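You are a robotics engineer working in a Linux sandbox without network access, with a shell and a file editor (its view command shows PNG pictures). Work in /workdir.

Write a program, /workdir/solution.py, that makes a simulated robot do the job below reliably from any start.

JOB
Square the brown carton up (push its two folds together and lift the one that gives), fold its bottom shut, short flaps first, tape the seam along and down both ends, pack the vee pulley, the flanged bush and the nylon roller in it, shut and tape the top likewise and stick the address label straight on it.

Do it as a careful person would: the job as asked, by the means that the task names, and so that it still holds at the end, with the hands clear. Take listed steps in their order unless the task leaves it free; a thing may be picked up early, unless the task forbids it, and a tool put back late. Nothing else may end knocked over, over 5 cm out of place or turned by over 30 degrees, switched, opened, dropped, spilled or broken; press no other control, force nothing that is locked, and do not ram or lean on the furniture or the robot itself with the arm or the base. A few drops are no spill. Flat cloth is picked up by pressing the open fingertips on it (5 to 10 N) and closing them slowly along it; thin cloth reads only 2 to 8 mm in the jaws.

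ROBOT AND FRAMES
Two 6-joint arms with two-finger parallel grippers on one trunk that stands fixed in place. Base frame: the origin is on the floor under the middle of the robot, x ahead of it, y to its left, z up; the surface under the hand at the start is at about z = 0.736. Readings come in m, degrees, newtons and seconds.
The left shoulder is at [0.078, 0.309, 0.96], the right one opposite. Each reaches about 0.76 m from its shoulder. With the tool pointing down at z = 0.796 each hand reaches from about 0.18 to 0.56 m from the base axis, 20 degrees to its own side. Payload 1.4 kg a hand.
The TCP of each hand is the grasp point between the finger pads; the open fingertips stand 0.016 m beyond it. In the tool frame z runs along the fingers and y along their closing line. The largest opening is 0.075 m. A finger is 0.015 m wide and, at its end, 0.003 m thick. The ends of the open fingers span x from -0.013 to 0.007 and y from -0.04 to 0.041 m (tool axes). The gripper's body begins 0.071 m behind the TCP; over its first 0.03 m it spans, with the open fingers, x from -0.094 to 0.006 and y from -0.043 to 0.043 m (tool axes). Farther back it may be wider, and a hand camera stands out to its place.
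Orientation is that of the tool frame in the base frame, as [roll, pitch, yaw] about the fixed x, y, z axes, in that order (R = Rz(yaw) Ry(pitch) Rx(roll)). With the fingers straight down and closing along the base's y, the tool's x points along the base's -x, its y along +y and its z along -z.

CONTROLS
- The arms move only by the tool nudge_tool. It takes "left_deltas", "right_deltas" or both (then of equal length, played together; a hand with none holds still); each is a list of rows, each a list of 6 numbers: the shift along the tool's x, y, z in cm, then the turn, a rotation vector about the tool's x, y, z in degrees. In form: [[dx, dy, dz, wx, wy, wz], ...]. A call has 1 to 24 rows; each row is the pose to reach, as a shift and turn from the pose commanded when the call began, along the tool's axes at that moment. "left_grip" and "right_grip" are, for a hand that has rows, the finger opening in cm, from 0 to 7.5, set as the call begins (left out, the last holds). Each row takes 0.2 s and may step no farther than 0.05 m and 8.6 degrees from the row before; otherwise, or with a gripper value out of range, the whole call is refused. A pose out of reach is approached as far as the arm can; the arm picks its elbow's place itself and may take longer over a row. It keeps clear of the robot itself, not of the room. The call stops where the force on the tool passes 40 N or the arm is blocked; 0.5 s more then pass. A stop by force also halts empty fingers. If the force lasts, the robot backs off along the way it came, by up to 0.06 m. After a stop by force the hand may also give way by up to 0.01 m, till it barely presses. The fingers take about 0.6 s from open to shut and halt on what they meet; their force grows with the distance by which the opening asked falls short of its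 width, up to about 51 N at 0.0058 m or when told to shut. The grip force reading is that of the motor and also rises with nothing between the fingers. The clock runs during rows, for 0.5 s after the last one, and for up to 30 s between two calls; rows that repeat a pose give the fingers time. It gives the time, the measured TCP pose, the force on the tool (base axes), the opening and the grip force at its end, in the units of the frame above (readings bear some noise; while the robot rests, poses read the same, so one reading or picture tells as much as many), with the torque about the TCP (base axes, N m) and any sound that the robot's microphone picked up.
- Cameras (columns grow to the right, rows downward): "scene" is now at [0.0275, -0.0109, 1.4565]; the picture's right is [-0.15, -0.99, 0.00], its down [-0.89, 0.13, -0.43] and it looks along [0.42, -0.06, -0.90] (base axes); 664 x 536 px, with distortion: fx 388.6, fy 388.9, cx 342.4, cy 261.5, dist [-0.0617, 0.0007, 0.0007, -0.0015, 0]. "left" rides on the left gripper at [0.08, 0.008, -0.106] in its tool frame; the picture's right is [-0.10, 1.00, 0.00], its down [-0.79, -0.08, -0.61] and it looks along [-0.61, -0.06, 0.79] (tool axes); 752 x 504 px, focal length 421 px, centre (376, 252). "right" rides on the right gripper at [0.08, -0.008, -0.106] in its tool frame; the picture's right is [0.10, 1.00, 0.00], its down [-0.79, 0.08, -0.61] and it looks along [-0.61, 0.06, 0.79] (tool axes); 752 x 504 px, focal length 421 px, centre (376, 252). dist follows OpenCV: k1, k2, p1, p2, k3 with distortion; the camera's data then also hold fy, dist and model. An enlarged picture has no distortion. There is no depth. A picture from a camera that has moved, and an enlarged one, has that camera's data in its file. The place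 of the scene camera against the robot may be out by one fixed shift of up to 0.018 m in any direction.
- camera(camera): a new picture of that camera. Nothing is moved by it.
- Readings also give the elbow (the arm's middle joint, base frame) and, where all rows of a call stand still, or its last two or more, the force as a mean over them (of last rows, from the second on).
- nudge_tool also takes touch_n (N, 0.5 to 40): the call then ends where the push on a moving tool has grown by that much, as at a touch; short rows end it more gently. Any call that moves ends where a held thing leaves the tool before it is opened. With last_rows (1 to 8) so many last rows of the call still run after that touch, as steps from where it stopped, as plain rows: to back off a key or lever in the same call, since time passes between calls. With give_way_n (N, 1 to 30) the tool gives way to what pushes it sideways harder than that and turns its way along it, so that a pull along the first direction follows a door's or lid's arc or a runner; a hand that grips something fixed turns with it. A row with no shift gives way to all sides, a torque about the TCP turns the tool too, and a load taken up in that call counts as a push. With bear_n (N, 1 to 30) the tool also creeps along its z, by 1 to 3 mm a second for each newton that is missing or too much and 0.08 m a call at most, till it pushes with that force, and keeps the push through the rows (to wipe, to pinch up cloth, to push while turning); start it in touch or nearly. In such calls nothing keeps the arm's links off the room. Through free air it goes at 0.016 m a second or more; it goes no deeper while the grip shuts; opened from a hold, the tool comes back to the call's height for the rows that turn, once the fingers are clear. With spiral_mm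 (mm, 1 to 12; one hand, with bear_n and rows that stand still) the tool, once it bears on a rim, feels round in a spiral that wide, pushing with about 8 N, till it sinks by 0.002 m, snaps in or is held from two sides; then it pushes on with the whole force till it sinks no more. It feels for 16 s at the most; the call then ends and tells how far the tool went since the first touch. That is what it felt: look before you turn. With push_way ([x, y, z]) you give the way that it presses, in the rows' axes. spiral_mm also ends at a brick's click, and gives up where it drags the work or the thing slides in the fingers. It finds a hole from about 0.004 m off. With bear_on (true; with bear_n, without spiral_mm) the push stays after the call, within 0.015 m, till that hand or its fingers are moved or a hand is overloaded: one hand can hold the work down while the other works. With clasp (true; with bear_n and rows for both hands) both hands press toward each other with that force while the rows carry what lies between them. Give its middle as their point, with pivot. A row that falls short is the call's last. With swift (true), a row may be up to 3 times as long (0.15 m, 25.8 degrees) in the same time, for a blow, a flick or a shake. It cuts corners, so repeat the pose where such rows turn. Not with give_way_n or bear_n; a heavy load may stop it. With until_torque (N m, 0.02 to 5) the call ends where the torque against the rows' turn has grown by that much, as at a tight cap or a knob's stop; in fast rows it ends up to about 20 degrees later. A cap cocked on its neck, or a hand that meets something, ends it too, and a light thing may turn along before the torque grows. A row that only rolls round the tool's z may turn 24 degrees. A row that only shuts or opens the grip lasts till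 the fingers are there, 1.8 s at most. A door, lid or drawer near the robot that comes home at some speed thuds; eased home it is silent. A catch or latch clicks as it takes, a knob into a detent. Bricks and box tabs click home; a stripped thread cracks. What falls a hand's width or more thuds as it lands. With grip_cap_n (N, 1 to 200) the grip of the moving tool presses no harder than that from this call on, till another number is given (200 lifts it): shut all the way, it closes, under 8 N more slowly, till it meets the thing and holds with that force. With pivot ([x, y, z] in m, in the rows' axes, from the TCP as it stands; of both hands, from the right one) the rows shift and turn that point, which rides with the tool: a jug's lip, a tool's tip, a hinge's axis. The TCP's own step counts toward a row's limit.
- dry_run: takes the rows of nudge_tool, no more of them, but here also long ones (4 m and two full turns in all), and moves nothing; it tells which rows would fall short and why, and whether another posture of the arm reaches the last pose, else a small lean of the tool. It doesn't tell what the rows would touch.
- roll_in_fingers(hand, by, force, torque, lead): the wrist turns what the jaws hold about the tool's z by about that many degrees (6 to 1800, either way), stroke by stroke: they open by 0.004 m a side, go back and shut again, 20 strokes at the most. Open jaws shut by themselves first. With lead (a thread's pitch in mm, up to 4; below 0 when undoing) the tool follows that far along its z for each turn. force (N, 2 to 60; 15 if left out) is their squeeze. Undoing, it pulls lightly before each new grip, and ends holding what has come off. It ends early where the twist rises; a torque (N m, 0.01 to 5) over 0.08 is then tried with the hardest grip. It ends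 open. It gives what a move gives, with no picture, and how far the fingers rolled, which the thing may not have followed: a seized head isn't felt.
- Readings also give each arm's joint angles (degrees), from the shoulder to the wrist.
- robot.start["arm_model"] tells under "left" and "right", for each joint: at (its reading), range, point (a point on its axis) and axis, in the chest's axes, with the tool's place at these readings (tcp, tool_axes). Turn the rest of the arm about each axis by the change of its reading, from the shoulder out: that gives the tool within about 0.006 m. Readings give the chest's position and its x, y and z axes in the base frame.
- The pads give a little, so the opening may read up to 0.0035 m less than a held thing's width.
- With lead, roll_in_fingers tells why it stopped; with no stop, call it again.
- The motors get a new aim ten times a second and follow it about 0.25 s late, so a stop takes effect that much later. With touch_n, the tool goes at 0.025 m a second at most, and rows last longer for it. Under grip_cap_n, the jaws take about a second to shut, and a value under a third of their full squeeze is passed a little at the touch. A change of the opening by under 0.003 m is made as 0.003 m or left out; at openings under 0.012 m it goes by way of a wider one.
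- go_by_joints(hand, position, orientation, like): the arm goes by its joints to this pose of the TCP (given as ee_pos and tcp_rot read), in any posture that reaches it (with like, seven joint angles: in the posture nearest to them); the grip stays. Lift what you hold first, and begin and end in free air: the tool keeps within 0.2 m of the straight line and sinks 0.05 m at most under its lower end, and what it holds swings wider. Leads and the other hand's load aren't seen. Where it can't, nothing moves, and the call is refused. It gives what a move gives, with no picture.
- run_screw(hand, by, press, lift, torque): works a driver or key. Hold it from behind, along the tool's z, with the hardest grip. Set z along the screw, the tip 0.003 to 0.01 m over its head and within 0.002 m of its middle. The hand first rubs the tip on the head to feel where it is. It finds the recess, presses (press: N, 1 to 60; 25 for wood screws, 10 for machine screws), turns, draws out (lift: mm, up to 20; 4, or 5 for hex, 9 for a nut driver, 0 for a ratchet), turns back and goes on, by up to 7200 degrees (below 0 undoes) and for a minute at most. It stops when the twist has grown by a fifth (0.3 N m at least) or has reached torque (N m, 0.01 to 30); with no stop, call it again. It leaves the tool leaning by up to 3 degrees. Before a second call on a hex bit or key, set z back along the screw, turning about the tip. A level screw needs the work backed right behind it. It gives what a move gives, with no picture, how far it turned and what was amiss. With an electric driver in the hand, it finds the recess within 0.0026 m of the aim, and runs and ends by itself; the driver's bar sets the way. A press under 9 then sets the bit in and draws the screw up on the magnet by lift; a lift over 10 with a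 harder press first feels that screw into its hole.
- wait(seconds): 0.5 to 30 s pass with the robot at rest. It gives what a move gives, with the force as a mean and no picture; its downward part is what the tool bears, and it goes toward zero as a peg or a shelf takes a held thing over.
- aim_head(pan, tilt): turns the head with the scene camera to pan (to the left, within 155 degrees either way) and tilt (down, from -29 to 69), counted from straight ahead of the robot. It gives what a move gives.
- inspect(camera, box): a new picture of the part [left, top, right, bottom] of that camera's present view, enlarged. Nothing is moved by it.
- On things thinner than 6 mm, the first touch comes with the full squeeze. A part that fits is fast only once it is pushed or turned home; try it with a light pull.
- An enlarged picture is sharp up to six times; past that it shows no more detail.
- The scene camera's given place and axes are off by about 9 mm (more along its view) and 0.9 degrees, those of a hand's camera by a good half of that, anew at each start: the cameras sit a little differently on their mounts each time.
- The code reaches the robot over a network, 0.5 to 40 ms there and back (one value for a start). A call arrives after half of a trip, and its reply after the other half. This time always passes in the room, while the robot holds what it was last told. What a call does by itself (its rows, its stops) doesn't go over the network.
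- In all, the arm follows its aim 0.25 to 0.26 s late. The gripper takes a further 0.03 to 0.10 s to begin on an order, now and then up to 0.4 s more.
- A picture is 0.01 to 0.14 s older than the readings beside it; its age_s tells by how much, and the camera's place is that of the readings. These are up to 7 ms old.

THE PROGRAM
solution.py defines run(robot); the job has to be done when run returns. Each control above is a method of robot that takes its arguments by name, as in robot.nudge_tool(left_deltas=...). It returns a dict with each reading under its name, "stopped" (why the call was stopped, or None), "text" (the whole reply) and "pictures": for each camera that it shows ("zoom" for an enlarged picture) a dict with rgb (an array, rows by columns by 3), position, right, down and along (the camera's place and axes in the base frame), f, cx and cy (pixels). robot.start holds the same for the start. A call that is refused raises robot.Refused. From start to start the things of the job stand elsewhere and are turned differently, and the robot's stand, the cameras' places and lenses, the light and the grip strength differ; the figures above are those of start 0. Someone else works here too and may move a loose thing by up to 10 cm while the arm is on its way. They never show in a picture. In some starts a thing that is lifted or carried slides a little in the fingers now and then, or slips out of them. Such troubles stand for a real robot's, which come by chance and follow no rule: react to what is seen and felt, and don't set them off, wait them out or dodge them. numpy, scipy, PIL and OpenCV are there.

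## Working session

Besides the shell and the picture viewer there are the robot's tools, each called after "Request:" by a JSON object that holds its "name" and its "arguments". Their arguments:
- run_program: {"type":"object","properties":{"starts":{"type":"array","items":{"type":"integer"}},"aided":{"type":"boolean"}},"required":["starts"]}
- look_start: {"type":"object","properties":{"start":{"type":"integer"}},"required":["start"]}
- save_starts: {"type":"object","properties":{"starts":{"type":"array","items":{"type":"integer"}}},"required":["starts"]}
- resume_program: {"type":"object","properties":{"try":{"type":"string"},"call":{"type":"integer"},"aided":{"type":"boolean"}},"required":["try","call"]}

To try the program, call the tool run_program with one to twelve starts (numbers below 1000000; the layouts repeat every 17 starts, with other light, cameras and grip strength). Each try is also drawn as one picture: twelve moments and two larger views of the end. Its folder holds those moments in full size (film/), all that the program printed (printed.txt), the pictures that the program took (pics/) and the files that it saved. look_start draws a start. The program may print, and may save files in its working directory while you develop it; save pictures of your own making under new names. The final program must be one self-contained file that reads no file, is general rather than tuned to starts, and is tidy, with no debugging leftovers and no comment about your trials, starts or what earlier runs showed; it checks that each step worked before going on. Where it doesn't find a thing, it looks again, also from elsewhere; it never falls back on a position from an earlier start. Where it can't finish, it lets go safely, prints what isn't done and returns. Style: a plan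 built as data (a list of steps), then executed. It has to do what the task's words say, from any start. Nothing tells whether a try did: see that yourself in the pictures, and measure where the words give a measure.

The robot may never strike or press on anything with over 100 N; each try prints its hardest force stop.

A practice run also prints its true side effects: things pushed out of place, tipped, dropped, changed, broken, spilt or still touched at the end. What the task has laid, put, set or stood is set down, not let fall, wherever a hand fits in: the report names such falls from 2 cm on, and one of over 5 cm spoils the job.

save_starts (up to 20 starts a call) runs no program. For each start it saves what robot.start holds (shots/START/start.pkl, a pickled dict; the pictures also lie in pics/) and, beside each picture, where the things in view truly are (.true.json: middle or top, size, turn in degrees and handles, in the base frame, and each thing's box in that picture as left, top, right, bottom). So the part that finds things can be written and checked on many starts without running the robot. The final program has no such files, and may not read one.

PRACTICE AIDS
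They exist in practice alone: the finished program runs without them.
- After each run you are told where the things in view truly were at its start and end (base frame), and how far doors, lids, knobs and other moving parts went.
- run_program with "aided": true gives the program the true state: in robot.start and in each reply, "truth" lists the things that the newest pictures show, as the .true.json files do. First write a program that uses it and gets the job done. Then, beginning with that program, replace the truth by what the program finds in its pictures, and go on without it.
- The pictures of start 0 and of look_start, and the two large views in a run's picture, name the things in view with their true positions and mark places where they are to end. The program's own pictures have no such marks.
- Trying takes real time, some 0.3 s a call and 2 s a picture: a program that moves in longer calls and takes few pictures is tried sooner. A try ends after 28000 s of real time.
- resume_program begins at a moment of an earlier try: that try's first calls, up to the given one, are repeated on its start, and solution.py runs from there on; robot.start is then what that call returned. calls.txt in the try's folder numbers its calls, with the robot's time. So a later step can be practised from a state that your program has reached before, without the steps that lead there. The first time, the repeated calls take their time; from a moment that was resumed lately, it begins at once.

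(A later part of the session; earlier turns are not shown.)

View /workdir/my/a.png

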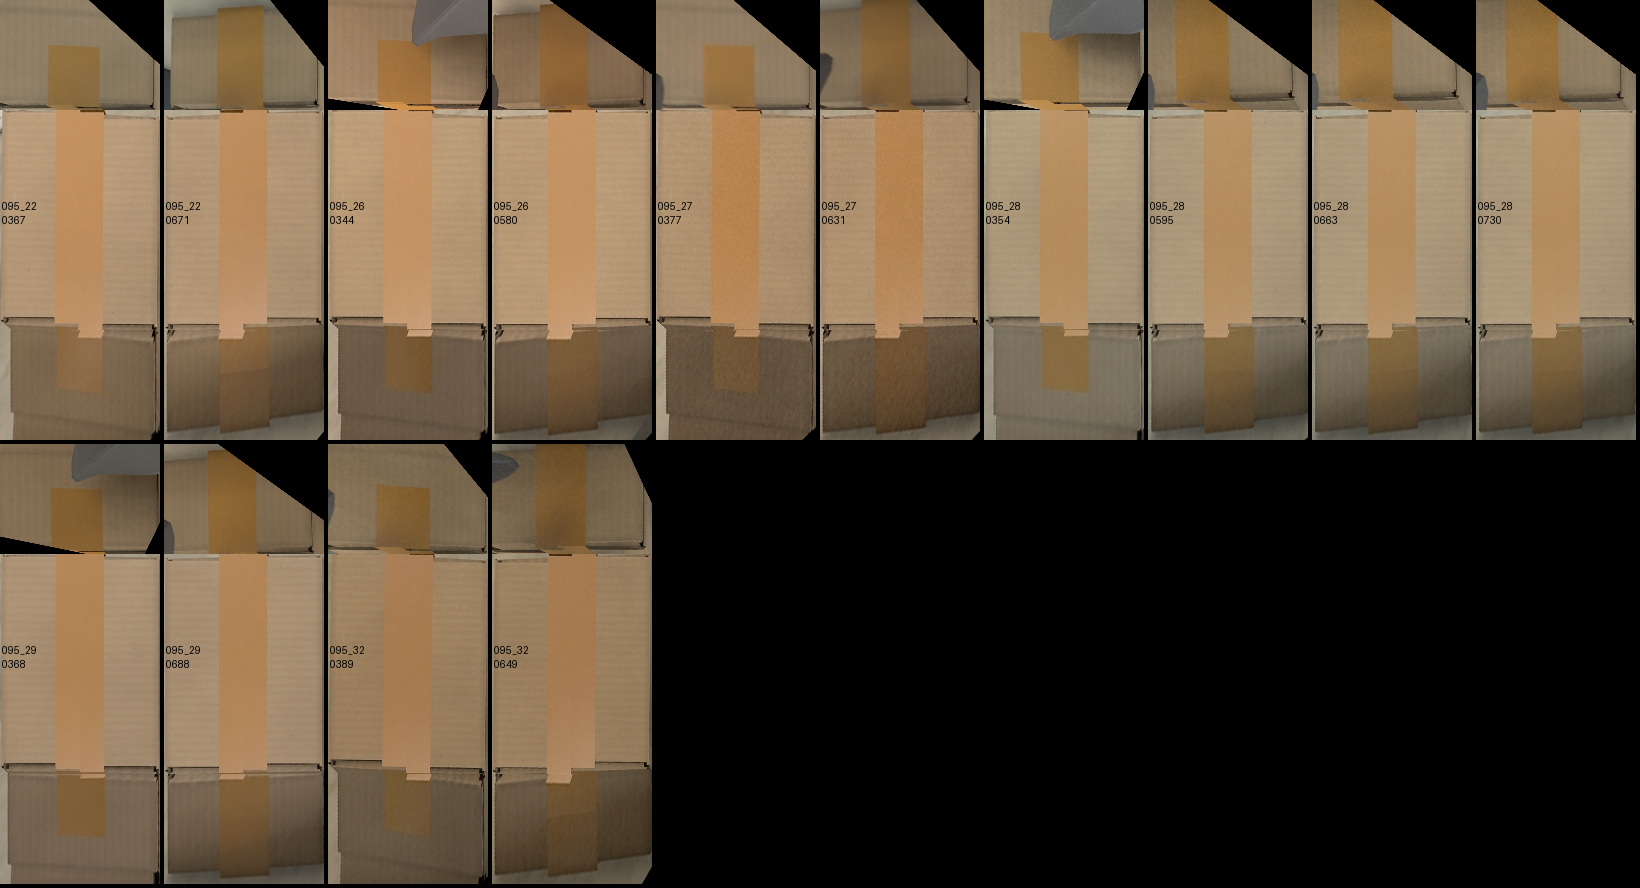

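```bash
cd /workdir && wc -l src/*.py && cat src/motion.py
```

```text
   130 src/cam.py
   168 src/eyes.py
   193 src/flaps.py
   189 src/flat.py
   193 src/job.py
   392 src/kin.py
   101 src/label.py
   217 src/motion.py
   135 src/pack.py
    60 src/plan.py
   107 src/survey.py
   217 src/tape.py
   184 src/things.py
   102 src/turn.py
  2388 total
# ---------------------------------------------------------------- moving

OPEN = 0.075
STAND = block([-0.2, -0.43, 0], [0.173, 0.43, 0.91])


class Failed(Exception):
    """A step did not work out."""


def legs(ways, first, last=None):
    """A part of each hand's way."""
    return {hand: way[first:last] for hand, way in ways.items()}


def first_that_works(attempt, choices, trouble):
    for choice in choices:
        try:
            return attempt(*choice)
        except Failed:
            continue
    raise Failed(trouble)


class Hand:
    """One arm's readings and what it was last told.

    `stated` is the arm as the robot believes it to be, `arm` as the cameras show it to be.
    """

    def __init__(self, name, start):
        self.name = name
        self.side = 1 if name == "left" else -1
        self.arm = self.stated = Arm(start["arm_model"][name], np.array(start["chest position"]))
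        self.read(start)
        self.aim, self.lead, self.opening = self.q, np.zeros(6), self.gap
        self.carry()

    def carry(self, name=None, load=(), weight=0.0, at=TCP):
        """Note what the hand holds: balls that cover it and where its weight acts, in the tool's axes."""
        self.holds, self.load, self.burden, self.lay_down = name, list(load), (weight * UP, at), None

    def read(self, reply):
        self.q = np.array(reply[self.name + "_joint angles"], float)[Arm.LIVE]
        self.force = np.array(reply[self.name + "_ft_force"], float)
        self.gap = float(reply[self.name + "_finger_gap"])

    def within(self, q):
        return np.clip(q, *(self.arm.range + [2.5, -2.5]).T)

    def rows(self, track):
        """Rows for nudge_tool that take the aim along the track; each joint is led on by what its friction holds it back."""
        start = last = self.stated.fk(self.aim + self.lead)
        rows = []
        for q in track:
            wanted = np.clip(self.lead + q - self.aim, -Arm.FRICTION, Arm.FRICTION)
            for share in (1, 0.5, 0.25, 0):
                lead = self.lead + share * (wanted - self.lead)
                pose = self.stated.fk(q + lead)
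                if np.all(np.array(apart(last, pose)) < [0.049, 8.4]):
                    break
            self.aim, self.lead, last = q, lead, pose
            rows.append(np.r_[100 * start[1].T @ (pose[0] - start[0]), np.degrees(rotvec(start[1].T @ pose[1]))].tolist())
        return rows

    def place(self, local=TIP):
        p, R = self.arm.fk(self.q)
        return p + R @ local

    def lags(self, limits=(0.035, 9)):
        return np.any(np.array(apart(self.arm.fk(self.pushing(self.q, *self.burden)), self.arm.fk(self.aim))) > limits)

    def pushing(self, q, force, local=TIP):
        """The aim at which the soft joints stand at q while the tool's point pushes with that force."""
        p, R, points, axes, _ = self.arm.chain(q)
        return q + np.degrees(cross(axes, p + R @ local - points) @ force / Arm.STIFFNESS)

    def balls(self, q=None, room=0.015):
        shape = self.arm.shape(self.opening, self.load)
        centres = self.arm.cover(self.arm.chain(self.q if q is None else q), shape)
        return [ball(c, r + room) for c, r in zip(centres, shape[2])]


class Rig:
    """Both arms, moved by joint angles."""

    def __init__(self, robot):
        self.robot = robot
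        self.left, self.right = self.hands = Hand("left", robot.start), Hand("right", robot.start)
        self.heard = ""

    def other(self, hand):
        return self.right if hand is self.left else self.left

    def note(self, reply):
        self.left.read(reply)
        self.right.read(reply)
        self.heard = str(reply.get("heard") or self.heard)
        return reply

    def wait(self, seconds):
        self.note(self.robot.wait(seconds=seconds))

    def play(self, tracks, grips=None, **options):
        """Send equally long lists of joint angles, one entry a row."""
        for first in range(0, len(next(iter(tracks.values()))), 24):
            args, told = dict(options), {hand: (hand.aim, hand.lead, hand.opening) for hand in tracks}
            for hand, track in tracks.items():
                args[hand.name + "_deltas"] = hand.rows(track[first:first + 24])
                if grips and hand in grips and first == 0:
                    hand.opening = grips[hand]
                    args[hand.name + "_grip"] = 100 * grips[hand]
            try:
                reply = self.note(self.robot.nudge_tool(**args))
            except self.robot.Refused:
                for hand in tracks:
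                    hand.aim, hand.lead, hand.opening = told[hand]
                raise
            short = [h for h in tracks if any(key.startswith(h.name + " hand out of reach") for key in reply)]
            for hand in self.hands if reply["stopped"] else short:
                self.settle(hand)
            slid = re.search(r"row (\d+).*left the tool", reply["stopped"] or "")
            if slid and not any(hand.holds for hand in tracks):
                return self.follow(legs(tracks, first + int(slid.group(1)) - 1), step=0.015)
            if reply["stopped"] or short:
                raise Failed("an arm was stopped" if reply["stopped"] else "an arm fell short")

    def settle(self, hand):
        """Make the arm's present pose its aim."""
        hand.aim, hand.lead = hand.within(hand.q), np.zeros(6)
        p, R = hand.stated.fk(hand.aim)
        try:
            self.note(self.robot.go_by_joints(hand=hand.name, position=p.tolist(), like=np.insert(hand.aim, 2, 0).tolist(),
                                              orientation=Rot.from_matrix(R).as_euler("xyz", degrees=True).tolist()))
        except self.robot.Refused:
            pass

    def tracks(self, ways, step, swing):
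        """Cut lists of joint angles into rows of at most so many metres and degrees; the hands keep in step."""
        legs = max(len(way) for way in ways.values())
        ways = {h: [h.aim] + [h.within(way[min(i, len(way) - 1)]) for i in range(legs)] for h, way in ways.items()}
        tracks = {h: [] for h in ways}
        for i in range(legs):
            n, excess = 1, 1.0
            while True:
                n = int(np.ceil(n * excess))
                part = {h: np.linspace(way[i], way[i + 1], n + 1) for h, way in ways.items()}
                poses = [[h.arm.fk(q) for q in qs] for h, qs in part.items()]
                excess = max(max(d / step, a / swing) for ps in poses for d, a in map(apart, ps, ps[1:]))
                if excess <= 1:
                    break
            for h in ways:
                tracks[h] += list(part[h][1:])
        return tracks

    def follow(self, ways, step=0.03, swing=7.0, grips=None, rest=0, **options):
        """Go through lists of joint angles, then stand still for `rest` rows."""
        self.play({h: track + track[-1:] * rest for h, track in self.tracks(ways, step, swing).items()}, grips, **options)

    def grip(self, hand, gap, **options):
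        self.play({hand: [hand.aim]}, {hand: gap}, **options)

    def plan(self, hand, goals, boxes, gap=None, seed=None, tips=False, within=180, **options):
        """Aims for the joints at which the hand meets the goals, within so many degrees, and pushes with their forces."""
        planner = Planner(hand.arm, hand.arm.shape(hand.opening if gap is None else gap, hand.load, tips), goals, boxes, **options)
        Q = planner.solve(seed)[0]
        miss, depth, askew = planner.faults(Q)
        plan_note(hand, planner, Q, miss.max(), depth.max())  #D
        if miss.max() > 0.008 or depth.max() > 0.003 or np.any(askew > within):
            raise Failed(f"the {hand.name} hand has no room or no reach")
        return np.array([hand.pushing(q, goal.force, goal.local) + hand.pushing(q, *hand.burden) - q for q, goal in zip(Q, goals)])

    def shifted(self, hand, *shifts):
        """Joint angles that take the hand from where it is by these shifts, keeping its attitude as far as it can."""
        p, R = hand.arm.fk(hand.q)
        goals = [Goal(p + shift, oriented(R, 0.5), local=TCP, weight=1.0) for shift in shifts]
        return [hand.pushing(q, *hand.burden) for q in Planner(hand.arm, hand.arm.shape(0), goals, [STAND]).solve(hand.q)[0]]

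    def routes(self, targets, boxes, gaps):
        """Ways for the hands to go one after the other, in the order given."""
        at, ways = {h: h.q for h in (self.left, self.right)}, {}
        for hand, q in targets.items():
            other = self.other(hand)
            shape = hand.arm.shape(gaps.get(hand, hand.opening), hand.load)
            routers = (Router(hand.arm, shape, boxes + other.balls(at[other], 0.01), hand.q, q, margin) for margin in (0.03, 0.012))
            ways[hand] = next(filter(None, map(Router.solve, routers)), None)
            if ways[hand] is None:
                return None
            at[hand] = q
        return ways

    def travel(self, targets, boxes, grips=None):
        """Take the hands through free air to the given joint angles; fingers shut on setting off and open on arriving."""
        closing = {h: gap for h, gap in (grips or {}).items() if gap < h.opening}
        opening = {h: gap for h, gap in (grips or {}).items() if gap > h.opening}
        ways = self.routes(targets, boxes, closing)
        if ways is None and len(targets) > 1:
            ways = self.routes(dict(reversed(targets.items())), boxes, closing)
        if ways is None:
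            raise Failed("no free way for the arm")
        turns = [ways]
        if len(ways) > 1 and min(self.between(*qs) for qs in zip(*map(self.tracks(ways, 0.03, 8).get, (self.left, self.right)))) < 0.04:
            turns = [{hand: way} for hand, way in ways.items()]
        for moving in turns:
            self.follow(moving, step=0.04, swing=7.0, grips=closing)
        if any(hand.lags() for hand in targets):
            self.wait(1)
        for hand in filter(Hand.lags, targets):
            self.settle(hand)
            raise Failed("an arm has not arrived")
        if opening:
            self.play({h: [h.aim] for h in opening}, opening)

    def between(self, left, right):
        """The room between the two arms at these postures."""
        centres, radii = (np.array(part) for part in list(zip(*self.right.balls(right, 0)))[::3])
        return (Obstacles(self.left.balls(left, 0)).gaps(centres).min(axis=1) - radii).min()
```

```bash
cd /workdir && cat src/tape.py
```

```text
# ---------------------------------------------------------------- the tape gun

# The roller's way over the carton, in legs. Each entry: along the seam and above the rim (m), how far the
# surface there faces from up toward the far end and how far the gun leans (degrees), push and pull (N).
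TAPE_WAY = {
    "start": [(0.135, -0.04, 90, -15, 0, 0)],
    "far end": [(0.105, -0.05, 90, -15, 0, 0), (0.105, -0.05, 90, -15, 6, 2), (0.105, -0.002, 90, -15, 5, 2.5),
                (0.105, 0.012, 90, -15, 1.5, 2.5), (0.1, 0.002, 0, -15, 0, 1), (0.095, 0, 0, -15, 6, 1), (0.07, 0, 0, -10, 7, 2),
                (0.05, 0, 0, -12, 7, 1.5)],
    "seam": [(0, 0, 0, 5, 7, 1.5), (-0.05, 0, 0, 25, 7, 1.5), (-0.095, 0, 0, 40, 6, 1), (-0.125, 0, 0, 46, 2, 1), (-0.115, -0.012, -90, 52, 0, 1)],
    "near end": [(-0.112, -0.012, -90, 54, 0, 1), (-0.105, -0.012, -90, 54, 0, 1), (-0.105, -0.012, -90, 54, 7, 1),
                 (-0.105, -0.056, -90, 52, 7, 1.5)],
    "cut": [(-0.105, -0.056, -90, pitch, 6, 1) for pitch in (42, 38, 34, 28, 20)],
}

# The tool's axes in those of the gun: for turning it on the table, and for taping.
TO_TURN, TO_TAPE = frame([sin(30), 0, -cos(30)], -EX), frame(-UP, EX)


def in_hand(point, hold=TO_TAPE):
    return (point - Gun.GRIP) @ hold


def handle_goal(gun, hold, height):
    return Goal(gun.at(Gun.GRIP) + height * UP, oriented(gun.axes @ hold, 1.0), local=TCP)


def take_gun(job, hold):
    rig, hand, gun = job.rig, job.rig.right, job.see_gun()
    way = rig.plan(hand, [handle_goal(gun, hold, height) for height in (0.08, 0.04, 0.0)], job.room("gun"), gap=OPEN)
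    job.approach({hand: way}, OPEN)
    rig.follow({hand: way[1:]}, step=0.02)
    rig.grip(hand, 0, grip_cap_n=200)
    if abs(hand.gap - Gun.HANDLE) > 0.006:
        raise Failed("the fingers missed the gun's handle")
    hand.carry("gun", [(*in_hand(point, hold), radius) for point, radius in Gun.BALLS], Gun.WEIGHT, in_hand(Gun.MASS, hold))
    hand.lay_down = lambda: lay_gun(job, gun, hold)
    rig.follow({hand: rig.shifted(hand, 0.02 * UP)}, step=0.015)
    gun_note(job, "taken", hold)  #D


def lay_gun(job, gun, hold):
    rig, hand = job.rig, job.rig.right
    if hand.place()[2] > job.table + 0.08:
        job.approach({hand: rig.plan(hand, [handle_goal(gun, hold, 0.08)], job.room())})
    rig.follow({hand: rig.plan(hand, [handle_goal(gun, hold, 0.02)], job.room(sunk=0.03), seed=hand.q)}, step=0.02, swing=6)
    hand.carry()
    way = rig.plan(hand, [handle_goal(gun, hold, height) for height in (0.0, 0.08)], job.room("gun"), seed=hand.q)
    rig.follow({hand: way[:1]}, step=0.01)
    gun_note(job, "laid", hold)  #D
    rig.grip(hand, OPEN)
    rig.follow({hand: way[1:]}, step=0.02)
    job.things["gun"] = gun


def ready_place(job):
    """Where the gun is to lie so that the wrist can take it for taping."""
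    shoulder = job.rig.right.arm.point[0] * [1, 1, 0] + job.table * UP
    others = Obstacles(job.things["leaflet"].boxes() + [ball(job.upright.centre + 0.15 * (job.upright.u - UP), 0.12)])

    def place(bearing, reach):
        axes = turn(UP, bearing + 80)
        return Gun(shoulder + reach * heading(bearing) - axes @ (Gun.GRIP * [1, 1, 0]), axes)

    def cost(gun):
        points = gun.at([Gun.ROLL, Gun.ROLLER, Gun.GRIP])
        room = min(others.gaps(points).min() - 0.09, min(map(job.inset, points)) - 0.04, 0)
        return np.linalg.norm(gun.foot - job.gun_home.foot) - 5 * room

    return min((place(bearing, reach) for bearing in range(-60, -20, 3) for reach in np.arange(0.36, 0.47, 0.02)), key=cost)


def bring_gun(job, goal):
    def off():
        job.park()
        gun = job.see_gun()
        return np.any(np.array(apart((gun.foot, gun.axes), (goal.foot, goal.axes))) > [0.025, 9])

    if off():
        take_gun(job, TO_TURN)
        lay_gun(job, goal, TO_TURN)
        if off():
            raise Failed("the gun does not lie as it should")


def ready_gun(job):
    bring_gun(job, ready_place(job))


def return_gun(job):
    bring_gun(job, job.gun_home)


def roller_goal(carton, along, height, facing, pitch, push, pull):
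    normal, ahead = carton.axes @ [sin(facing), 0, cos(facing)], carton.axes @ [-cos(facing), 0, sin(facing)]
    tool = carton.axes @ frame(EY, [sin(pitch), 0, -cos(pitch)])
    point = carton.rim + carton.axes @ [along, 0, height] + (Gun.ROLLER_RADIUS + Carton.BOARD / 2) * normal
    return Goal(point, [(EZ, tool[:, 2], 1.5), (EX, tool[:, 0], 0.5)], local=in_hand(Gun.ROLLER), force=pull * ahead - push * normal)


def corner_way(job, gun_way):
    """The left hand's way onto a corner of the carton that is clear of the gun's way."""
    rig, (left, right), carton = job.rig, job.rig.hands, job.carton

    def onto(along, lean, room):
        goals = [fingertip(carton.rim + carton.axes @ [along, 0.06, height], -carton.w, lean, -carton.u, -press * UP)
                 for height, press in ((0.03, 0), (0.004, 0), (0.002, 16))]
        return rig.plan(left, goals, job.room("carton") + [b for q in gun_way for b in right.balls(q, room)], gap=0)

    return first_that_works(onto, [(-0.06, 45, 0.02), (-0.04, 55, 0.02), (-0.06, 45, 0.014)], "the left hand has no room beside the gun")


def move_over(rig, hand, way):
    """Lift the hand off the seam and press down at the end of the way."""
    rig.follow({hand: rig.shifted(hand, 0.005 * UP, 0.03 * UP)}, step=0.015)
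    rig.follow({hand: way[:1]}, grips={hand: 0})
    rig.follow({hand: way[1:]}, step=0.012)


def lift_off(job):
    """Take the left hand off the corner. Its fingers come more upright first, so that they do not take the carton along."""
    rig, (left, right), carton = job.rig, job.rig.hands, job.carton
    goals = [fingertip(left.place() + shift, -carton.w, 32, -carton.u) for shift in (0.003 * UP, 0.05 * UP + 0.03 * carton.w)]
    way = rig.plan(left, goals, job.room("carton") + right.balls(room=0.012), seed=left.q)
    rig.follow({left: [*rig.shifted(left, 0.002 * UP), *way]}, step=0.015, swing=4)
    say("lift off", np.round([left.arm.fk(q)[1][2] for q in way], 2).tolist()); st(job, "lifted")  #D
    job.park(left)


def held_gun(hand, shift=(0, 0), tilt=(0, 0)):
    """The gun in the hand, shifted along x and y and tilted about the tool's y and z."""
    p, R = hand.arm.fk(hand.q)
    axes = R @ tilted([0, *tilt]) @ TO_TAPE.T
    return Gun(p + [*shift, 0] - axes @ Gun.GRIP, axes)


def hub_shown(gun, view, colours):
    """The share of the gun's hub that is red in the picture."""
    hub = view.outline(gun.hulls()[1:]) > 0
    return colours.red[hub].sum() / (hub.sum() + 1)


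def roller_drift(job):
    """How far beside the seam the roller is: as the head sees the gun or, if its hub is hidden, as the joints tell."""
    right, carton = job.rig.right, job.carton
    view, colours, _ = job.eyes.sight(right.place(), 0.4)
    fit = Fit(view, colours.red & (colours.light > -2), colours.wood | colours.brown)
    gun = fit.best(lambda x: held_gun(right, x[:2], x[2:]), [0.008, 0.008, 2, 2])
    drift_note(job, fit, gun, hub_shown(gun, view, colours))  #D
    return ((gun if hub_shown(gun, view, colours) > 0.5 else held_gun(right)).at(Gun.ROLLER) - carton.rim) @ carton.w


def run_gun(job):
    """Hold the long flaps shut and run the gun up the far end, along the seam and down the near end, then tip it to cut."""
    rig, (left, right) = job.rig, job.rig.hands
    job.carton = job.carton.folded({side: min(job.carton.flaps[side], 55) for side in (FRONT, BACK)})
    ready_gun(job)
    carton_ready(job)
    hold_longs(job)
    carton = job.see_carton()
    take_gun(job, TO_TAPE)
    rig.follow({right: rig.shifted(right, 0.05 * UP, 0.13 * UP)}, step=0.02)
    names, goals = zip(*[(name, roller_goal(carton, *stage)) for name, leg in TAPE_WAY.items() for stage in leg])
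    way, steer = rig.plan(right, goals, job.room("carton")), np.zeros(3)
    stages = {name: np.flatnonzero(np.array(names) == name) for name in TAPE_WAY}
    corner = corner_way(job, way[stages["seam"][0]:])
    job.approach({right: way})
    gun_note(job, "ready", TO_TAPE)  #D
    if hub_shown(held_gun(right), *job.eyes.sight(hand=right)[:2]) < 0.7:
        raise Failed("the gun has slipped in the fingers")

    def roll(*stages):
        rig.follow({right: [right.arm.beside(way[stage], steer) for stage in stages],
                    left: [left.pushing(held, -0.6 * goals[stage].force * [1, 1, 0]) for stage in stages]}, step=0.008, swing=3)
        gun_note(job, names[stages[-1]], TO_TAPE)  #D

    held, rig.heard = left.aim, ""
    for name in ("far end", "seam", "near end"):
        if name == "seam":
            move_over(rig, left, corner)
            held = left.aim
        steer -= roller_drift(job) * carton.w
        roll(*stages[name])
    for stage in stages["cut"]:
        if not rig.heard.endswith("snap"):
            roll(stage)
    rig.follow({right: rig.shifted(right, -0.02 * carton.u, 0.02 * UP - 0.025 * carton.u), left: [held]}, step=0.015)
    lift_off(job)
    rig.follow({right: rig.shifted(right, 0.09 * UP - 0.01 * carton.u)}, step=0.015)
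    lay_gun(job, ready_place(job), TO_TAPE)
    job.park()


def tape_at(carton, view, colours, line):
    """Which of these points, given along the seam and above the rim, are redder than the board on both sides of them."""
    points = carton.rim + np.array([[[along, across, height] for across in np.linspace(-0.06, 0.06, 31)] for along, height in line]) @ carton.axes.T
    red = view.sample(points, blur(colours.redness, 2))
    return np.median(red[:, 11:20], axis=1) - np.maximum(np.median(red[:, :5], axis=1), np.median(red[:, -5:], axis=1)) > 0.028


def taped(job, line, hand=None):
    """Whether the head or a hand sees tape all along that line."""
    view, colours, _ = job.eyes.sight(job.carton.rim, 0.4, hand)
    tape_note(job, view, line, tape_at(job.carton, view, colours, line).astype(int))  #D
    return tape_at(job.carton, view, colours, line).all()


def tape_seam(job):
    run_gun(job)
    carton, right = job.see_carton(), job.rig.right
    near, far = ([(end * (Carton.LONG / 2 + Carton.BOARD), -depth) for depth in (0.016, 0.031, 0.046)] for end in (-1, 1))
    whole = taped(job, near + [(along, 0) for along in np.linspace(-0.09, 0.09, 8)])
    job.show(right, carton.centre + Carton.LONG / 2 * carton.u, carton.axes @ [0.1, -0.1, 0.1])
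    whole &= taped(job, far, right)
    job.park()
    if not whole:
        raise Failed("the tape does not run all the way")
```

```bash
cd /workdir && grep -n "tape_at" src/*.py dev/*.py | head; cat src/job.py; cat src/plan.py; cat dev/ed.py
```

```text
src/tape.py:194:def tape_at(carton, view, colours, line):
src/tape.py:204:    tape_note(job, view, line, tape_at(job.carton, view, colours, line).astype(int))  #D
src/tape.py:205:    return tape_at(job.carton, view, colours, line).all()
src/turn.py:66:        tape, due = tape_at(carton, view, colours, line[seen]), line[seen, 1] > -0.06
# ---------------------------------------------------------------- what the robot knows

LOOKOUTS = {"left": [(0.36, 0.08), (0.54, 0.08), (0.44, -0.12)], "right": [(0.36, -0.52), (0.5, -0.52), (0.44, -0.2)]}


def also_from_the_hands(see):
    """Where the head does not find a thing, let each parked hand look over its side of the table."""
    def look(job, *args, **options):
        def from_above(hand, spot):
            point = np.array([*spot, job.table])
            job.show(hand, point, 0.45 * UP - 0.14 * heading(azimuth(point - hand.arm.point[0])), over=18)
            try:
                return see(job, *args, hand=hand, **options)
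            finally:
                job.park(hand)

        try:
            if globals().get("BLIND") and all(map(job.parked, job.rig.hands)): raise Failed("blind")  #D
            return see(job, *args, **options)
        except Failed as trouble:
            return first_that_works(from_above, [(h, spot) for h in job.rig.hands if job.parked(h) for spot in LOOKOUTS[h.name]], trouble)

    return look


class Job:
    """The robot, and the things on the table as they were last seen.

    `flat` and `upright` are the carton as it is to lie for squaring and to stand for all that follows.
    """

    PARKED = {"left": np.array([-25.0, -10, 100, 60, 90, 0]), "right": np.array([-50.0, -10, 100, 60, 90, 0])}

    def __init__(self, robot):
        self.robot, self.rig = robot, Rig(robot)
        self.eyes = Eyes(self.rig)
        self.table, self.edge, self.drawings, self.things = 0.74, None, [], {}
        self.flat = self.upright = self.gun_home = None
        self.retrying = False

    @property
    def carton(self):
        return self.things["carton"]

    @carton.setter
    def carton(self, carton):
        self.things["carton"] = carton

    def room(self, *but, sunk=0.0):
        """Boxes for the table, the robot's stand, the neighbour's bench and all things but those named or held."""
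        fixed = [block([-1, -2, 0], [2, 2, self.table - sunk]), STAND,
                 block([0, 0.38, 0], [2, 2, self.table + 0.07]), block([0.6, 0.38, 0], [2, 2, self.table + 0.3])]
        but += tuple(hand.holds for hand in self.rig.hands)
        return fixed + [b for name, thing in self.things.items() if name not in but for b in thing.boxes()]

    def inset(self, point):
        """How far a point lies inside the table's edge."""
        return cv2.pointPolygonTest(self.edge, (float(point[0]), float(point[1])), True)

    def parked(self, hand):
        return np.abs(hand.q - self.PARKED[hand.name]).max() < 5

    def park(self, *hands):
        away = {hand: self.PARKED[hand.name] for hand in hands or self.rig.hands if not self.parked(hand)}
        if away:
            self.rig.travel(away, self.room())
            self.rig.wait(0.5)
        for hand in away:
            if not hand.holds and hand.lags((0.01, 4)):
                self.rig.settle(hand)

    def approach(self, ways, gap=None):
        """Bring the hands through free air to where their ways begin."""
        self.rig.travel({hand: way[0] for hand, way in ways.items()}, self.room(), None if gap is None else dict.fromkeys(ways, gap))

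    def show(self, hand, point, offset, over=0):
        """Bring a hand's camera to about that offset from a point, which is to lie so many degrees over the picture's middle."""
        place, axes = self.eyes.mounts[hand]
        goal = Goal(point + offset, [(axes @ [0, -sin(over), cos(over)], -unit(offset), 1.0)], local=place)
        self.approach({hand: self.rig.plan(hand, [goal], self.room(), margin=0.03)})

    def back_off(self):
        """Ease off, let go of whatever is not being carried, put down what is, and clear the table."""
        rig = self.rig
        free = [hand for hand in rig.hands if not hand.holds or hand.gap < 0.01]
        for hand in free:
            hand.carry()
        low = [hand for hand in rig.hands if hand.place()[2] < self.table + 0.27]
        if low:
            rig.follow({hand: rig.shifted(hand, 0 * UP) for hand in low}, step=0.015)
            rig.play({hand: [hand.aim] for hand in low}, {hand: min(OPEN, hand.gap + 0.02) for hand in free})
            out = {hand: -0.05 * hand.arm.fk(hand.q)[1][:, 2] * (hand in free) for hand in low}
            rig.follow({hand: rig.shifted(hand, out[hand] + 0.01 * UP, out[hand] + 0.08 * UP) for hand in low}, step=0.015)
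        self.park(*free)
        for hand in rig.hands:
            if hand.holds:
                hand.lay_down()
        self.park()
        for hand in rig.hands:
            rig.settle(hand)

    def let_go(self, hands, gap=OPEN, rise=0.06):
        self.rig.play({hand: [hand.aim] for hand in hands}, dict.fromkeys(hands, gap))
        self.rig.follow({hand: self.rig.shifted(hand, 0.02 * UP, rise * UP) for hand in hands}, step=0.02)

    def accept(self, name, fit, thing, least=0.6):
        """Take a thing's new place if the picture bears it out."""
        agreement, shown = fit.agreement(thing)
        fit_note(self, name, fit, thing, agreement, shown)  #D
        if agreement < least or shown < 0.25:
            raise Failed(f"the {name} is not to be seen")
        self.things[name] = thing
        return thing

    @also_from_the_hands
    def see_carton(self, *guesses, skew=True, flaps=(), judge=None, hand=None):
        """Find the carton, with its skew and the angles of its bent long flaps and of those named.

        Between several guesses the outline decides, or else the judge. A flap that leans outward is taken to go on doing so.
        """
        guesses = guesses or [self.carton]
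        flaps = list(flaps) + [side for side in (FRONT, BACK) if 0 != guesses[0].flaps[side] < 70]
        view, colours, arms = self.eyes.sight(guesses[0].centre, 0.62, hand)

        def evidence(cast):
            looks = Colours(view.rgb, self.eyes.wood[hand], cast)
            drawn = grown(view.outline(self.drawings), 5) & looks.brown
            return Fit(view, solid(looks.brown) & ~drawn, (looks.wood | ~arms & (looks.warmth < 0.06)) & ~drawn & (looks.light > -0.8))

        def near(guess):
            def changed(x):
                moved = guess.moved(x[:3]).but(skew=max(Carton.FLAT, guess.skew + x[3]))
                return moved.folded(dict(zip(flaps, guess.flaps[flaps] + x[4:]))).resting(self.table)
            return fit.best(changed, [0.015, 0.015, 5, 8 * (skew and guess.flaps[::2].max() < 90)] + [10] * len(flaps))

        def around(guess):
            found, shifts = near(guess), np.linspace(-0.1, 0.1, 7)
            if fit.agreement(found)[0] > 0.88:
                return found
            strewn = [guess.moved([x, y, yaw]) for x in shifts for y in shifts for yaw in range(-30, 31, 15)]
            return max([found, *map(near, sorted(strewn, key=fit.score)[-3:])], key=fit.score)

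        fit, *others = map(evidence, (0.02, 0, 0.04, 0.06))
        best = max(map(around, guesses), key=(lambda carton: judge(carton, view, colours)) if judge else fit.score)
        fit = max(fit, *others, key=lambda other: np.dot(other.agreement(best), [1, 0.2]))
        found = self.accept("carton", fit, around(best), 0.6 if judge else 0.7)
        self.carton = found.folded({side: min(found.flaps[side], -4) for side in flaps if guesses[0].flaps[side] < 0})
        return self.carton

    @also_from_the_hands
    def see_gun(self, hand=None):
        """Find the gun by its red hub and handle."""
        middle = self.things["gun"].foot if "gun" in self.things else None
        view, colours, arms = self.eyes.sight(middle, 0.55, hand)
        chart = Chart(self.table + 0.045, 0.002, y=(0.25, -0.85))
        reds = [oblong(rim) for rim in chart.patches(grown(view.sample(chart.points, colours.red.astype(np.uint8)), 1))[:2]]
        if len(reds) < 2:
            raise Failed("the gun is not to be seen")
        hub, handle = (red[0] for red in sorted(reds, key=lambda red: red[2] / (red[3] + 1e-6)))
        axes = turn(UP, azimuth(hub - handle) - 12.5)
        guess = Gun((hub - axes @ Gun.ROLL) * [1, 1, 0] + self.table * UP, axes)
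        fit = Fit(view, colours.red, colours.wood | ~arms)
        return self.accept("gun", fit, fit.best(guess.moved, [0.008, 0.008, 4]))

    @also_from_the_hands
    def see_label(self, hand=None):
        """Find the label as a white sheet with the dark feeder round its far end."""
        middle = self.things["label"].at(Label.HEIGHT * UP) if "label" in self.things else None
        view, colours, arms = self.eyes.sight(middle, 0.35, hand)
        shown = ~arms & ~grown(view.outline(self.things["leaflet"].hulls()), 6)
        chart = Chart(self.table + Label.HEIGHT, 0.004, (0.8, 0.3), (0.3, -0.7))
        white, dark = (view.sample(chart.points, (mask & shown).astype(np.float32)) for mask in (colours.white, colours.light < -0.4))
        middle = chart.point(cv2.minMaxLoc(blur(white, 5) * blur(dark, 11))[3]) - Label.HEIGHT * UP
        fit = Fit(view, solid(colours.white & shown), shown)
        found = [fit.best(Label(middle, turn(UP, yaw)).moved, [0.01, 0.01, 10]) for yaw in (-40, 0, 40)]
        return self.accept("label", fit, max(found, key=fit.score), 0.7)

    @also_from_the_hands
    def see_part(self, name, hand=None):
        """Find a part where it was, or else anywhere on the table."""
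        known = [(self.things[name].foot, 0.14)] if name in self.things else []
        areas = known + [(np.array([0.47, y, self.table]), 0.28) for y in (0.05, -0.45)]
        return first_that_works(self.spot_part, [(name, *area, hand) for area in areas], f"the {name} is not to be seen")

    def spot_part(self, name, near, reach, hand):
        view, colours, _ = self.eyes.sight(near, 2.3 * reach, hand)
        part, score = PARTS[name].spotted(view, colours, near, reach)
        rival = max(other.spotted(view, colours, part.foot, 0.01)[1] for other in PARTS.values() if other is not PARTS[name])
        fit_note(self, name, None, part, score, rival)  #D
        if score < max(rival - 0.1, 0.4 if reach < 0.05 else 0.5):
            raise Failed(f"the {name} is not where it was")
        self.things[name] = part
        return part
# ---------------------------------------------------------------- the plan

ATTEMPTS = 4
PLAN = [
    ("learn where cameras and fingers are", calibrate),
    ("find the things", find_things),
    ("make room for the carton", make_room),
    ("push the carton's folds together and lift one", open_up),
    ("bend the carton open", bend_open),
    ("stand it bottom up", stand_up),
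    ("set it square", set_square),
    ("lay the tape gun ready", ready_gun),
    ("fold the bottom's short flaps", fold_shorts),
    ("fold the bottom's first long flap", crease_long, FRONT),
    ("fold the bottom's second long flap", crease_long, BACK),
    ("tape the bottom", tape_seam),
    ("tip the carton on its end", tip_over, 0),
    ("tip it on its bottom", tip_over, -1),
    ("open the top wide", spread_flap),
    ("pack the vee pulley", pack, "vee pulley", 0.068),
    ("pack the flanged bush", pack, "flanged bush", 0.012),
    ("pack the nylon roller", pack, "nylon roller", -0.044),
    ("fold the top's short flaps", fold_shorts),
    ("fold the top's first long flap", crease_long, FRONT),
    ("fold the top's second long flap", crease_long, BACK),
    ("tape the top", tape_seam),
    ("put the tape gun back", return_gun),
    ("stick the label on", stick_label),
    ("make sure that the label is straight", check_label),
]


def attempt(job, action, *details):
    """Do something; gives what went wrong, if anything did."""
    try:
        action(job, *details)
    except (Failed, job.robot.Refused) as trouble:
        fail_note(job, trouble)  #D
        return trouble
    return None


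def run(robot):
    robot, job, first = begin(robot)  #D
    job = Job(robot)  #F
    for index, (what, *step) in enumerate(PLAN):
        if index < first: continue  #D
        if step_note(job, index, what): return  #D
        for count in range(ATTEMPTS):
            job.retrying = count > 0
            trouble = attempt(job, *step)
            if trouble is None:
                break
            if attempt(job, Job.back_off):
                attempt(job, Job.back_off)
        else:
            print(f"Could not {what}: {trouble}.")  #D
            print(f"Could not {what}: {trouble}. Also not done: {', '.join(later[0] for later in PLAN[index + 1:]) or 'nothing'}.")  #F
            return
    step_note(job, len(PLAN), "end")  #D
def rep(f, *pairs):
    p = f if "/" in f else f"/workdir/src/{f}.py"; s = open(p).read()
    for a, b in zip(pairs[::2], pairs[1::2]):
        assert s.count(a) == 1, (f, s.count(a), a)
        s = s.replace(a, b)
    open(p, "w").write(s)
def cut(f, start, end, new):
    p = f"/workdir/src/{f}.py"; s = open(p).read(); a = s.index(start); b = s.index(end, a) if end else len(s)
    open(p, "w").write(s[:a] + new + s[b:])
```

```bash
cd /workdir && ls runs/095_start28/ && grep -n -i "short by" runs/095_start28/*.txt runs/095_start29/*.txt | cut -c1-400 | head -8; cat dev/sum.sh
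```

```text
calls.txt
film
film.png
log.pkl
p0001_l.json
p0001_l.png
p0002_r.json
p0002_r.png
p0007_s.json
p0007_s.png
p0009_fit0.jpg
p0009_s.json
p0009_s.png
p0010_sz.json
p0010_sz.png
p0011_sz.json
p0011_sz.png
p0012_sz.json
p0012_sz.png
p0015_l.json
p0015_l.png
p0019_l.json
p0019_l.png
p0023_l.json
p0023_l.png
p0026_l.json
p0026_l.png
p0029_l.json
p0029_l.png
p0032_l.json
p0032_l.png
p0036_l.json
p0036_l.png
p0039_l.json
p0039_l.png
p0042_l.json
p0042_l.png
p0047_r.json
p0047_r.png
p0050_r.json
p0050_r.png
p0053_r.json
p0053_r.png
p0057_r.json
p0057_r.png
p0061_r.json
p0061_r.png
p0064_r.json
p0064_r.png
p0068_r.json
p0068_r.png
p0071_r.json
p0071_r.png
p0074_r.json
p0074_r.png
p0077_fit0.jpg
p0077_s.json
p0077_s.png
p0079_s.json
p0079_s.png
p0081_fit0.jpg
p0081_sz.json
p0081_sz.png
p0083_fit0.jpg
p0083_s.json
p0083_s.png
p0085_fit0.jpg
p0085_s.json
p0085_s.png
p0087_fit0.jpg
p0087_sz.json
p0087_sz.png
p0089_fit0.jpg
p0089_sz.json
p0089_sz.png
p0091_sz.json
p0091_sz.png
p0093_sz.json
p0093_sz.png
p0095_sz.json
p0095_sz.png
p0097_sz.json
p0097_sz.png
p0099_sz.json
p0099_sz.png
p0102_l.json
p0102_l.png
p0115_sz.json
p0115_sz.png
p0117_sz.json
p0117_sz.png
p0121_l.json
p0121_l.png
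p0134_sz.json
p0134_sz.png
p0136_fit0.jpg
p0136_sz.json
p0136_sz.png
p0138_fit0.jpg
p0138_sz.json
p0138_sz.png
p0145_fit0.jpg
p0145_sz.json
p0145_sz.png
p0162_fit0.jpg
p0162_sz.json
p0162_sz.png
p0171_fit0.jpg
p0171_sz.json
p0171_sz.png
p0184_fit0.jpg
p0184_sz.json
p0184_sz.png
p0186_fit0.jpg
p0186_sz.json
p0186_sz.png
p0201_fit0.jpg
p0201_sz.json
p0201_sz.png
p0203_fit0.jpg
p0203_sz.json
p0203_sz.png
p0205_fit0.jpg
p0205_sz.json
p0205_sz.png
p0217_fit0.jpg
p0217_sz.json
p0217_sz.png
p0219_fit0.jpg
p0219_sz.json
p0219_sz.png
p0242_fit0.jpg
p0242_sz.json
p0242_sz.png
p0244_fit0.jpg
p0244_sz.json
p0244_sz.png
p0252_fit0.jpg
p0252_sz.json
p0252_sz.png
p0271_fit0.jpg
p0271_sz.json
p0271_sz.png
p0273_fit0.jpg
p0273_sz.json
p0273_sz.png
p0291_fit0.jpg
p0291_sz.json
p0291_sz.png
p0293_fit0.jpg
p0293_sz.json
p0293_sz.png
p0295_fit0.jpg
p0295_sz.json
p0295_sz.png
p0305_fit0.jpg
p0305_sz.json
p0305_sz.png
p0307_fit0.jpg
p0307_sz.json
p0307_sz.png
p0317_r.json
p0317_r.png
p0319_fit0.jpg
p0319_sz.json
p0319_sz.png
p0326_fit0.jpg
p0326_sz.json
p0326_sz.png
p0331_fit0.jpg
p0331_sz.json
p0331_sz.png
p0349_fit0.jpg
p0349_sz.json
p0349_sz.png
p0351_sz.json
p0351_sz.png
p0354_r.json
p0354_r.png
p0358_fit0.jpg
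p0358_sz.json
p0358_sz.png
p0366_fit0.jpg
p0366_sz.json
p0366_sz.png
p0368_fit0.jpg
p0368_sz.json
p0368_sz.png
p0377_fit0.jpg
p0377_sz.json
p0377_sz.png
p0379_fit0.jpg
p0379_sz.json
p0379_sz.png
p0394_fit0.jpg
p0394_sz.json
p0394_sz.png
p0396_fit0.jpg
p0396_sz.json
p0396_sz.png
p0398_sz.json
p0398_sz.png
p0401_l.json
p0401_l.png
p0414_fit0.jpg
p0414_sz.json
p0414_sz.png
p0416_sz.json
p0416_sz.png
p0418_fit0.jpg
p0418_sz.json
p0418_sz.png
p0420_sz.json
p0420_sz.png
p0424_l.json
p0424_l.png
p0437_fit0.jpg
p0437_sz.json
p0437_sz.png
p0439_sz.json
p0439_sz.png
p0441_fit0.jpg
p0441_sz.json
p0441_sz.png
p0443_sz.json
p0443_sz.png
p0447_l.json
p0447_l.png
p0460_fit0.jpg
p0460_sz.json
p0460_sz.png
p0462_sz.json
p0462_sz.png
p0464_fit0.jpg
p0464_sz.json
p0464_sz.png
p0482_sz.json
p0482_sz.png
p0491_fit0.jpg
p0491_sz.json
p0491_sz.png
p0493_fit0.jpg
p0493_sz.json
p0493_sz.png
p0495_fit0.jpg
p0495_sz.json
p0495_sz.png
p0513_fit0.jpg
p0513_sz.json
p0513_sz.png
p0515_fit0.jpg
p0515_sz.json
p0515_sz.png
p0533_fit0.jpg
p0533_sz.json
p0533_sz.png
p0535_fit0.jpg
p0535_sz.json
p0535_sz.png
p0537_fit0.jpg
p0537_sz.json
p0537_sz.png
p0547_fit0.jpg
p0547_sz.json
p0547_sz.png
p0549_fit0.jpg
p0549_sz.json
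p0549_sz.png
p0559_r.json
p0559_r.png
p0561_fit0.jpg
p0561_sz.json
p0561_sz.png
p0568_fit0.jpg
p0568_sz.json
p0568_sz.png
p0573_fit0.jpg
p0573_sz.json
p0573_sz.png
p0590_fit0.jpg
p0590_sz.json
p0590_sz.png
p0592_sz.json
p0592_sz.png
p0595_r.json
p0595_r.png
p0598_sz.json
p0598_sz.png
p0602_fit0.jpg
p0602_sz.json
p0602_sz.png
p0604_fit0.jpg
p0604_sz.json
p0604_sz.png
p0614_fit0.jpg
p0614_sz.json
p0614_sz.png
p0616_fit0.jpg
p0616_sz.json
p0616_sz.png
p0626_r.json
p0626_r.png
p0628_fit0.jpg
p0628_sz.json
p0628_sz.png
p0635_fit0.jpg
p0635_sz.json
p0635_sz.png
p0640_fit0.jpg
p0640_sz.json
p0640_sz.png
p0658_fit0.jpg
p0658_sz.json
p0658_sz.png
p0660_sz.json
p0660_sz.png
p0663_r.json
p0663_r.png
p0666_sz.json
p0666_sz.png
p0670_fit0.jpg
p0670_sz.json
p0670_sz.png
p0672_fit0.jpg
p0672_sz.json
p0672_sz.png
p0682_fit0.jpg
p0682_sz.json
p0682_sz.png
p0684_fit0.jpg
p0684_sz.json
p0684_sz.png
p0694_r.json
p0694_r.png
p0696_fit0.jpg
p0696_sz.json
p0696_sz.png
p0703_fit0.jpg
p0703_sz.json
p0703_sz.png
p0708_fit0.jpg
p0708_sz.json
p0708_sz.png
p0725_fit0.jpg
p0725_sz.json
p0725_sz.png
p0727_sz.json
p0727_sz.png
p0730_r.json
p0730_r.png
p0734_fit0.jpg
p0734_sz.json
p0734_sz.png
p0736_fit0.jpg
p0736_sz.json
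p0736_sz.png
p0748_fit0.jpg
p0748_sz.json
p0748_sz.png
p0750_fit0.jpg
p0750_sz.json
p0750_sz.png
p0752_fit0.jpg
p0752_sz.json
p0752_sz.png
p0759_fit0.jpg
p0759_sz.json
p0759_sz.png
p0762_sz.json
p0762_sz.png
p0778_fit0.jpg
p0778_sz.json
p0778_sz.png
p0780_sz.json
p0780_sz.png
p0781_s.json
p0781_s.png
pics
printed.txt
say.txt
solution.py
states.pkl
tape0354.png
tape0595.png
tape0663.png
tape0730.png
runs/095_start28/say.txt:178:480 ! nudge_tool stopped=None {'left hand out of reach, approached as far as the arm can': "row 1 (row 1: the arm can't take that pose from this posture; short by 0.0 m and 3.0 degrees)"}
runs/095_start29/say.txt:55:195 ! nudge_tool stopped=None {'right hand out of reach, approached as far as the arm can': "row 1 (row 1: the arm can't take that pose from this posture; short by 0.0 m and 4.0 degrees)"}
#!/bin/bash
# sum.sh FIRST [LAST]: failures and last step of runs
for n in $(seq $1 ${2:-$1}); do for d in /workdir/runs/$(printf %03d $n)_start*; do echo "## $(basename $d): $(grep '==' $d/say.txt | tail -1)"
awk '/==/{s=$3} /FAILED/ || (/ ! / && !/heard.: .(rip|snap)/ && !(/left the tool/ && (s==8||s==18))){print " #" s " " $0}' $d/say.txt | cut -c1-${W:-170} | head -${N:-8}; done; done
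```

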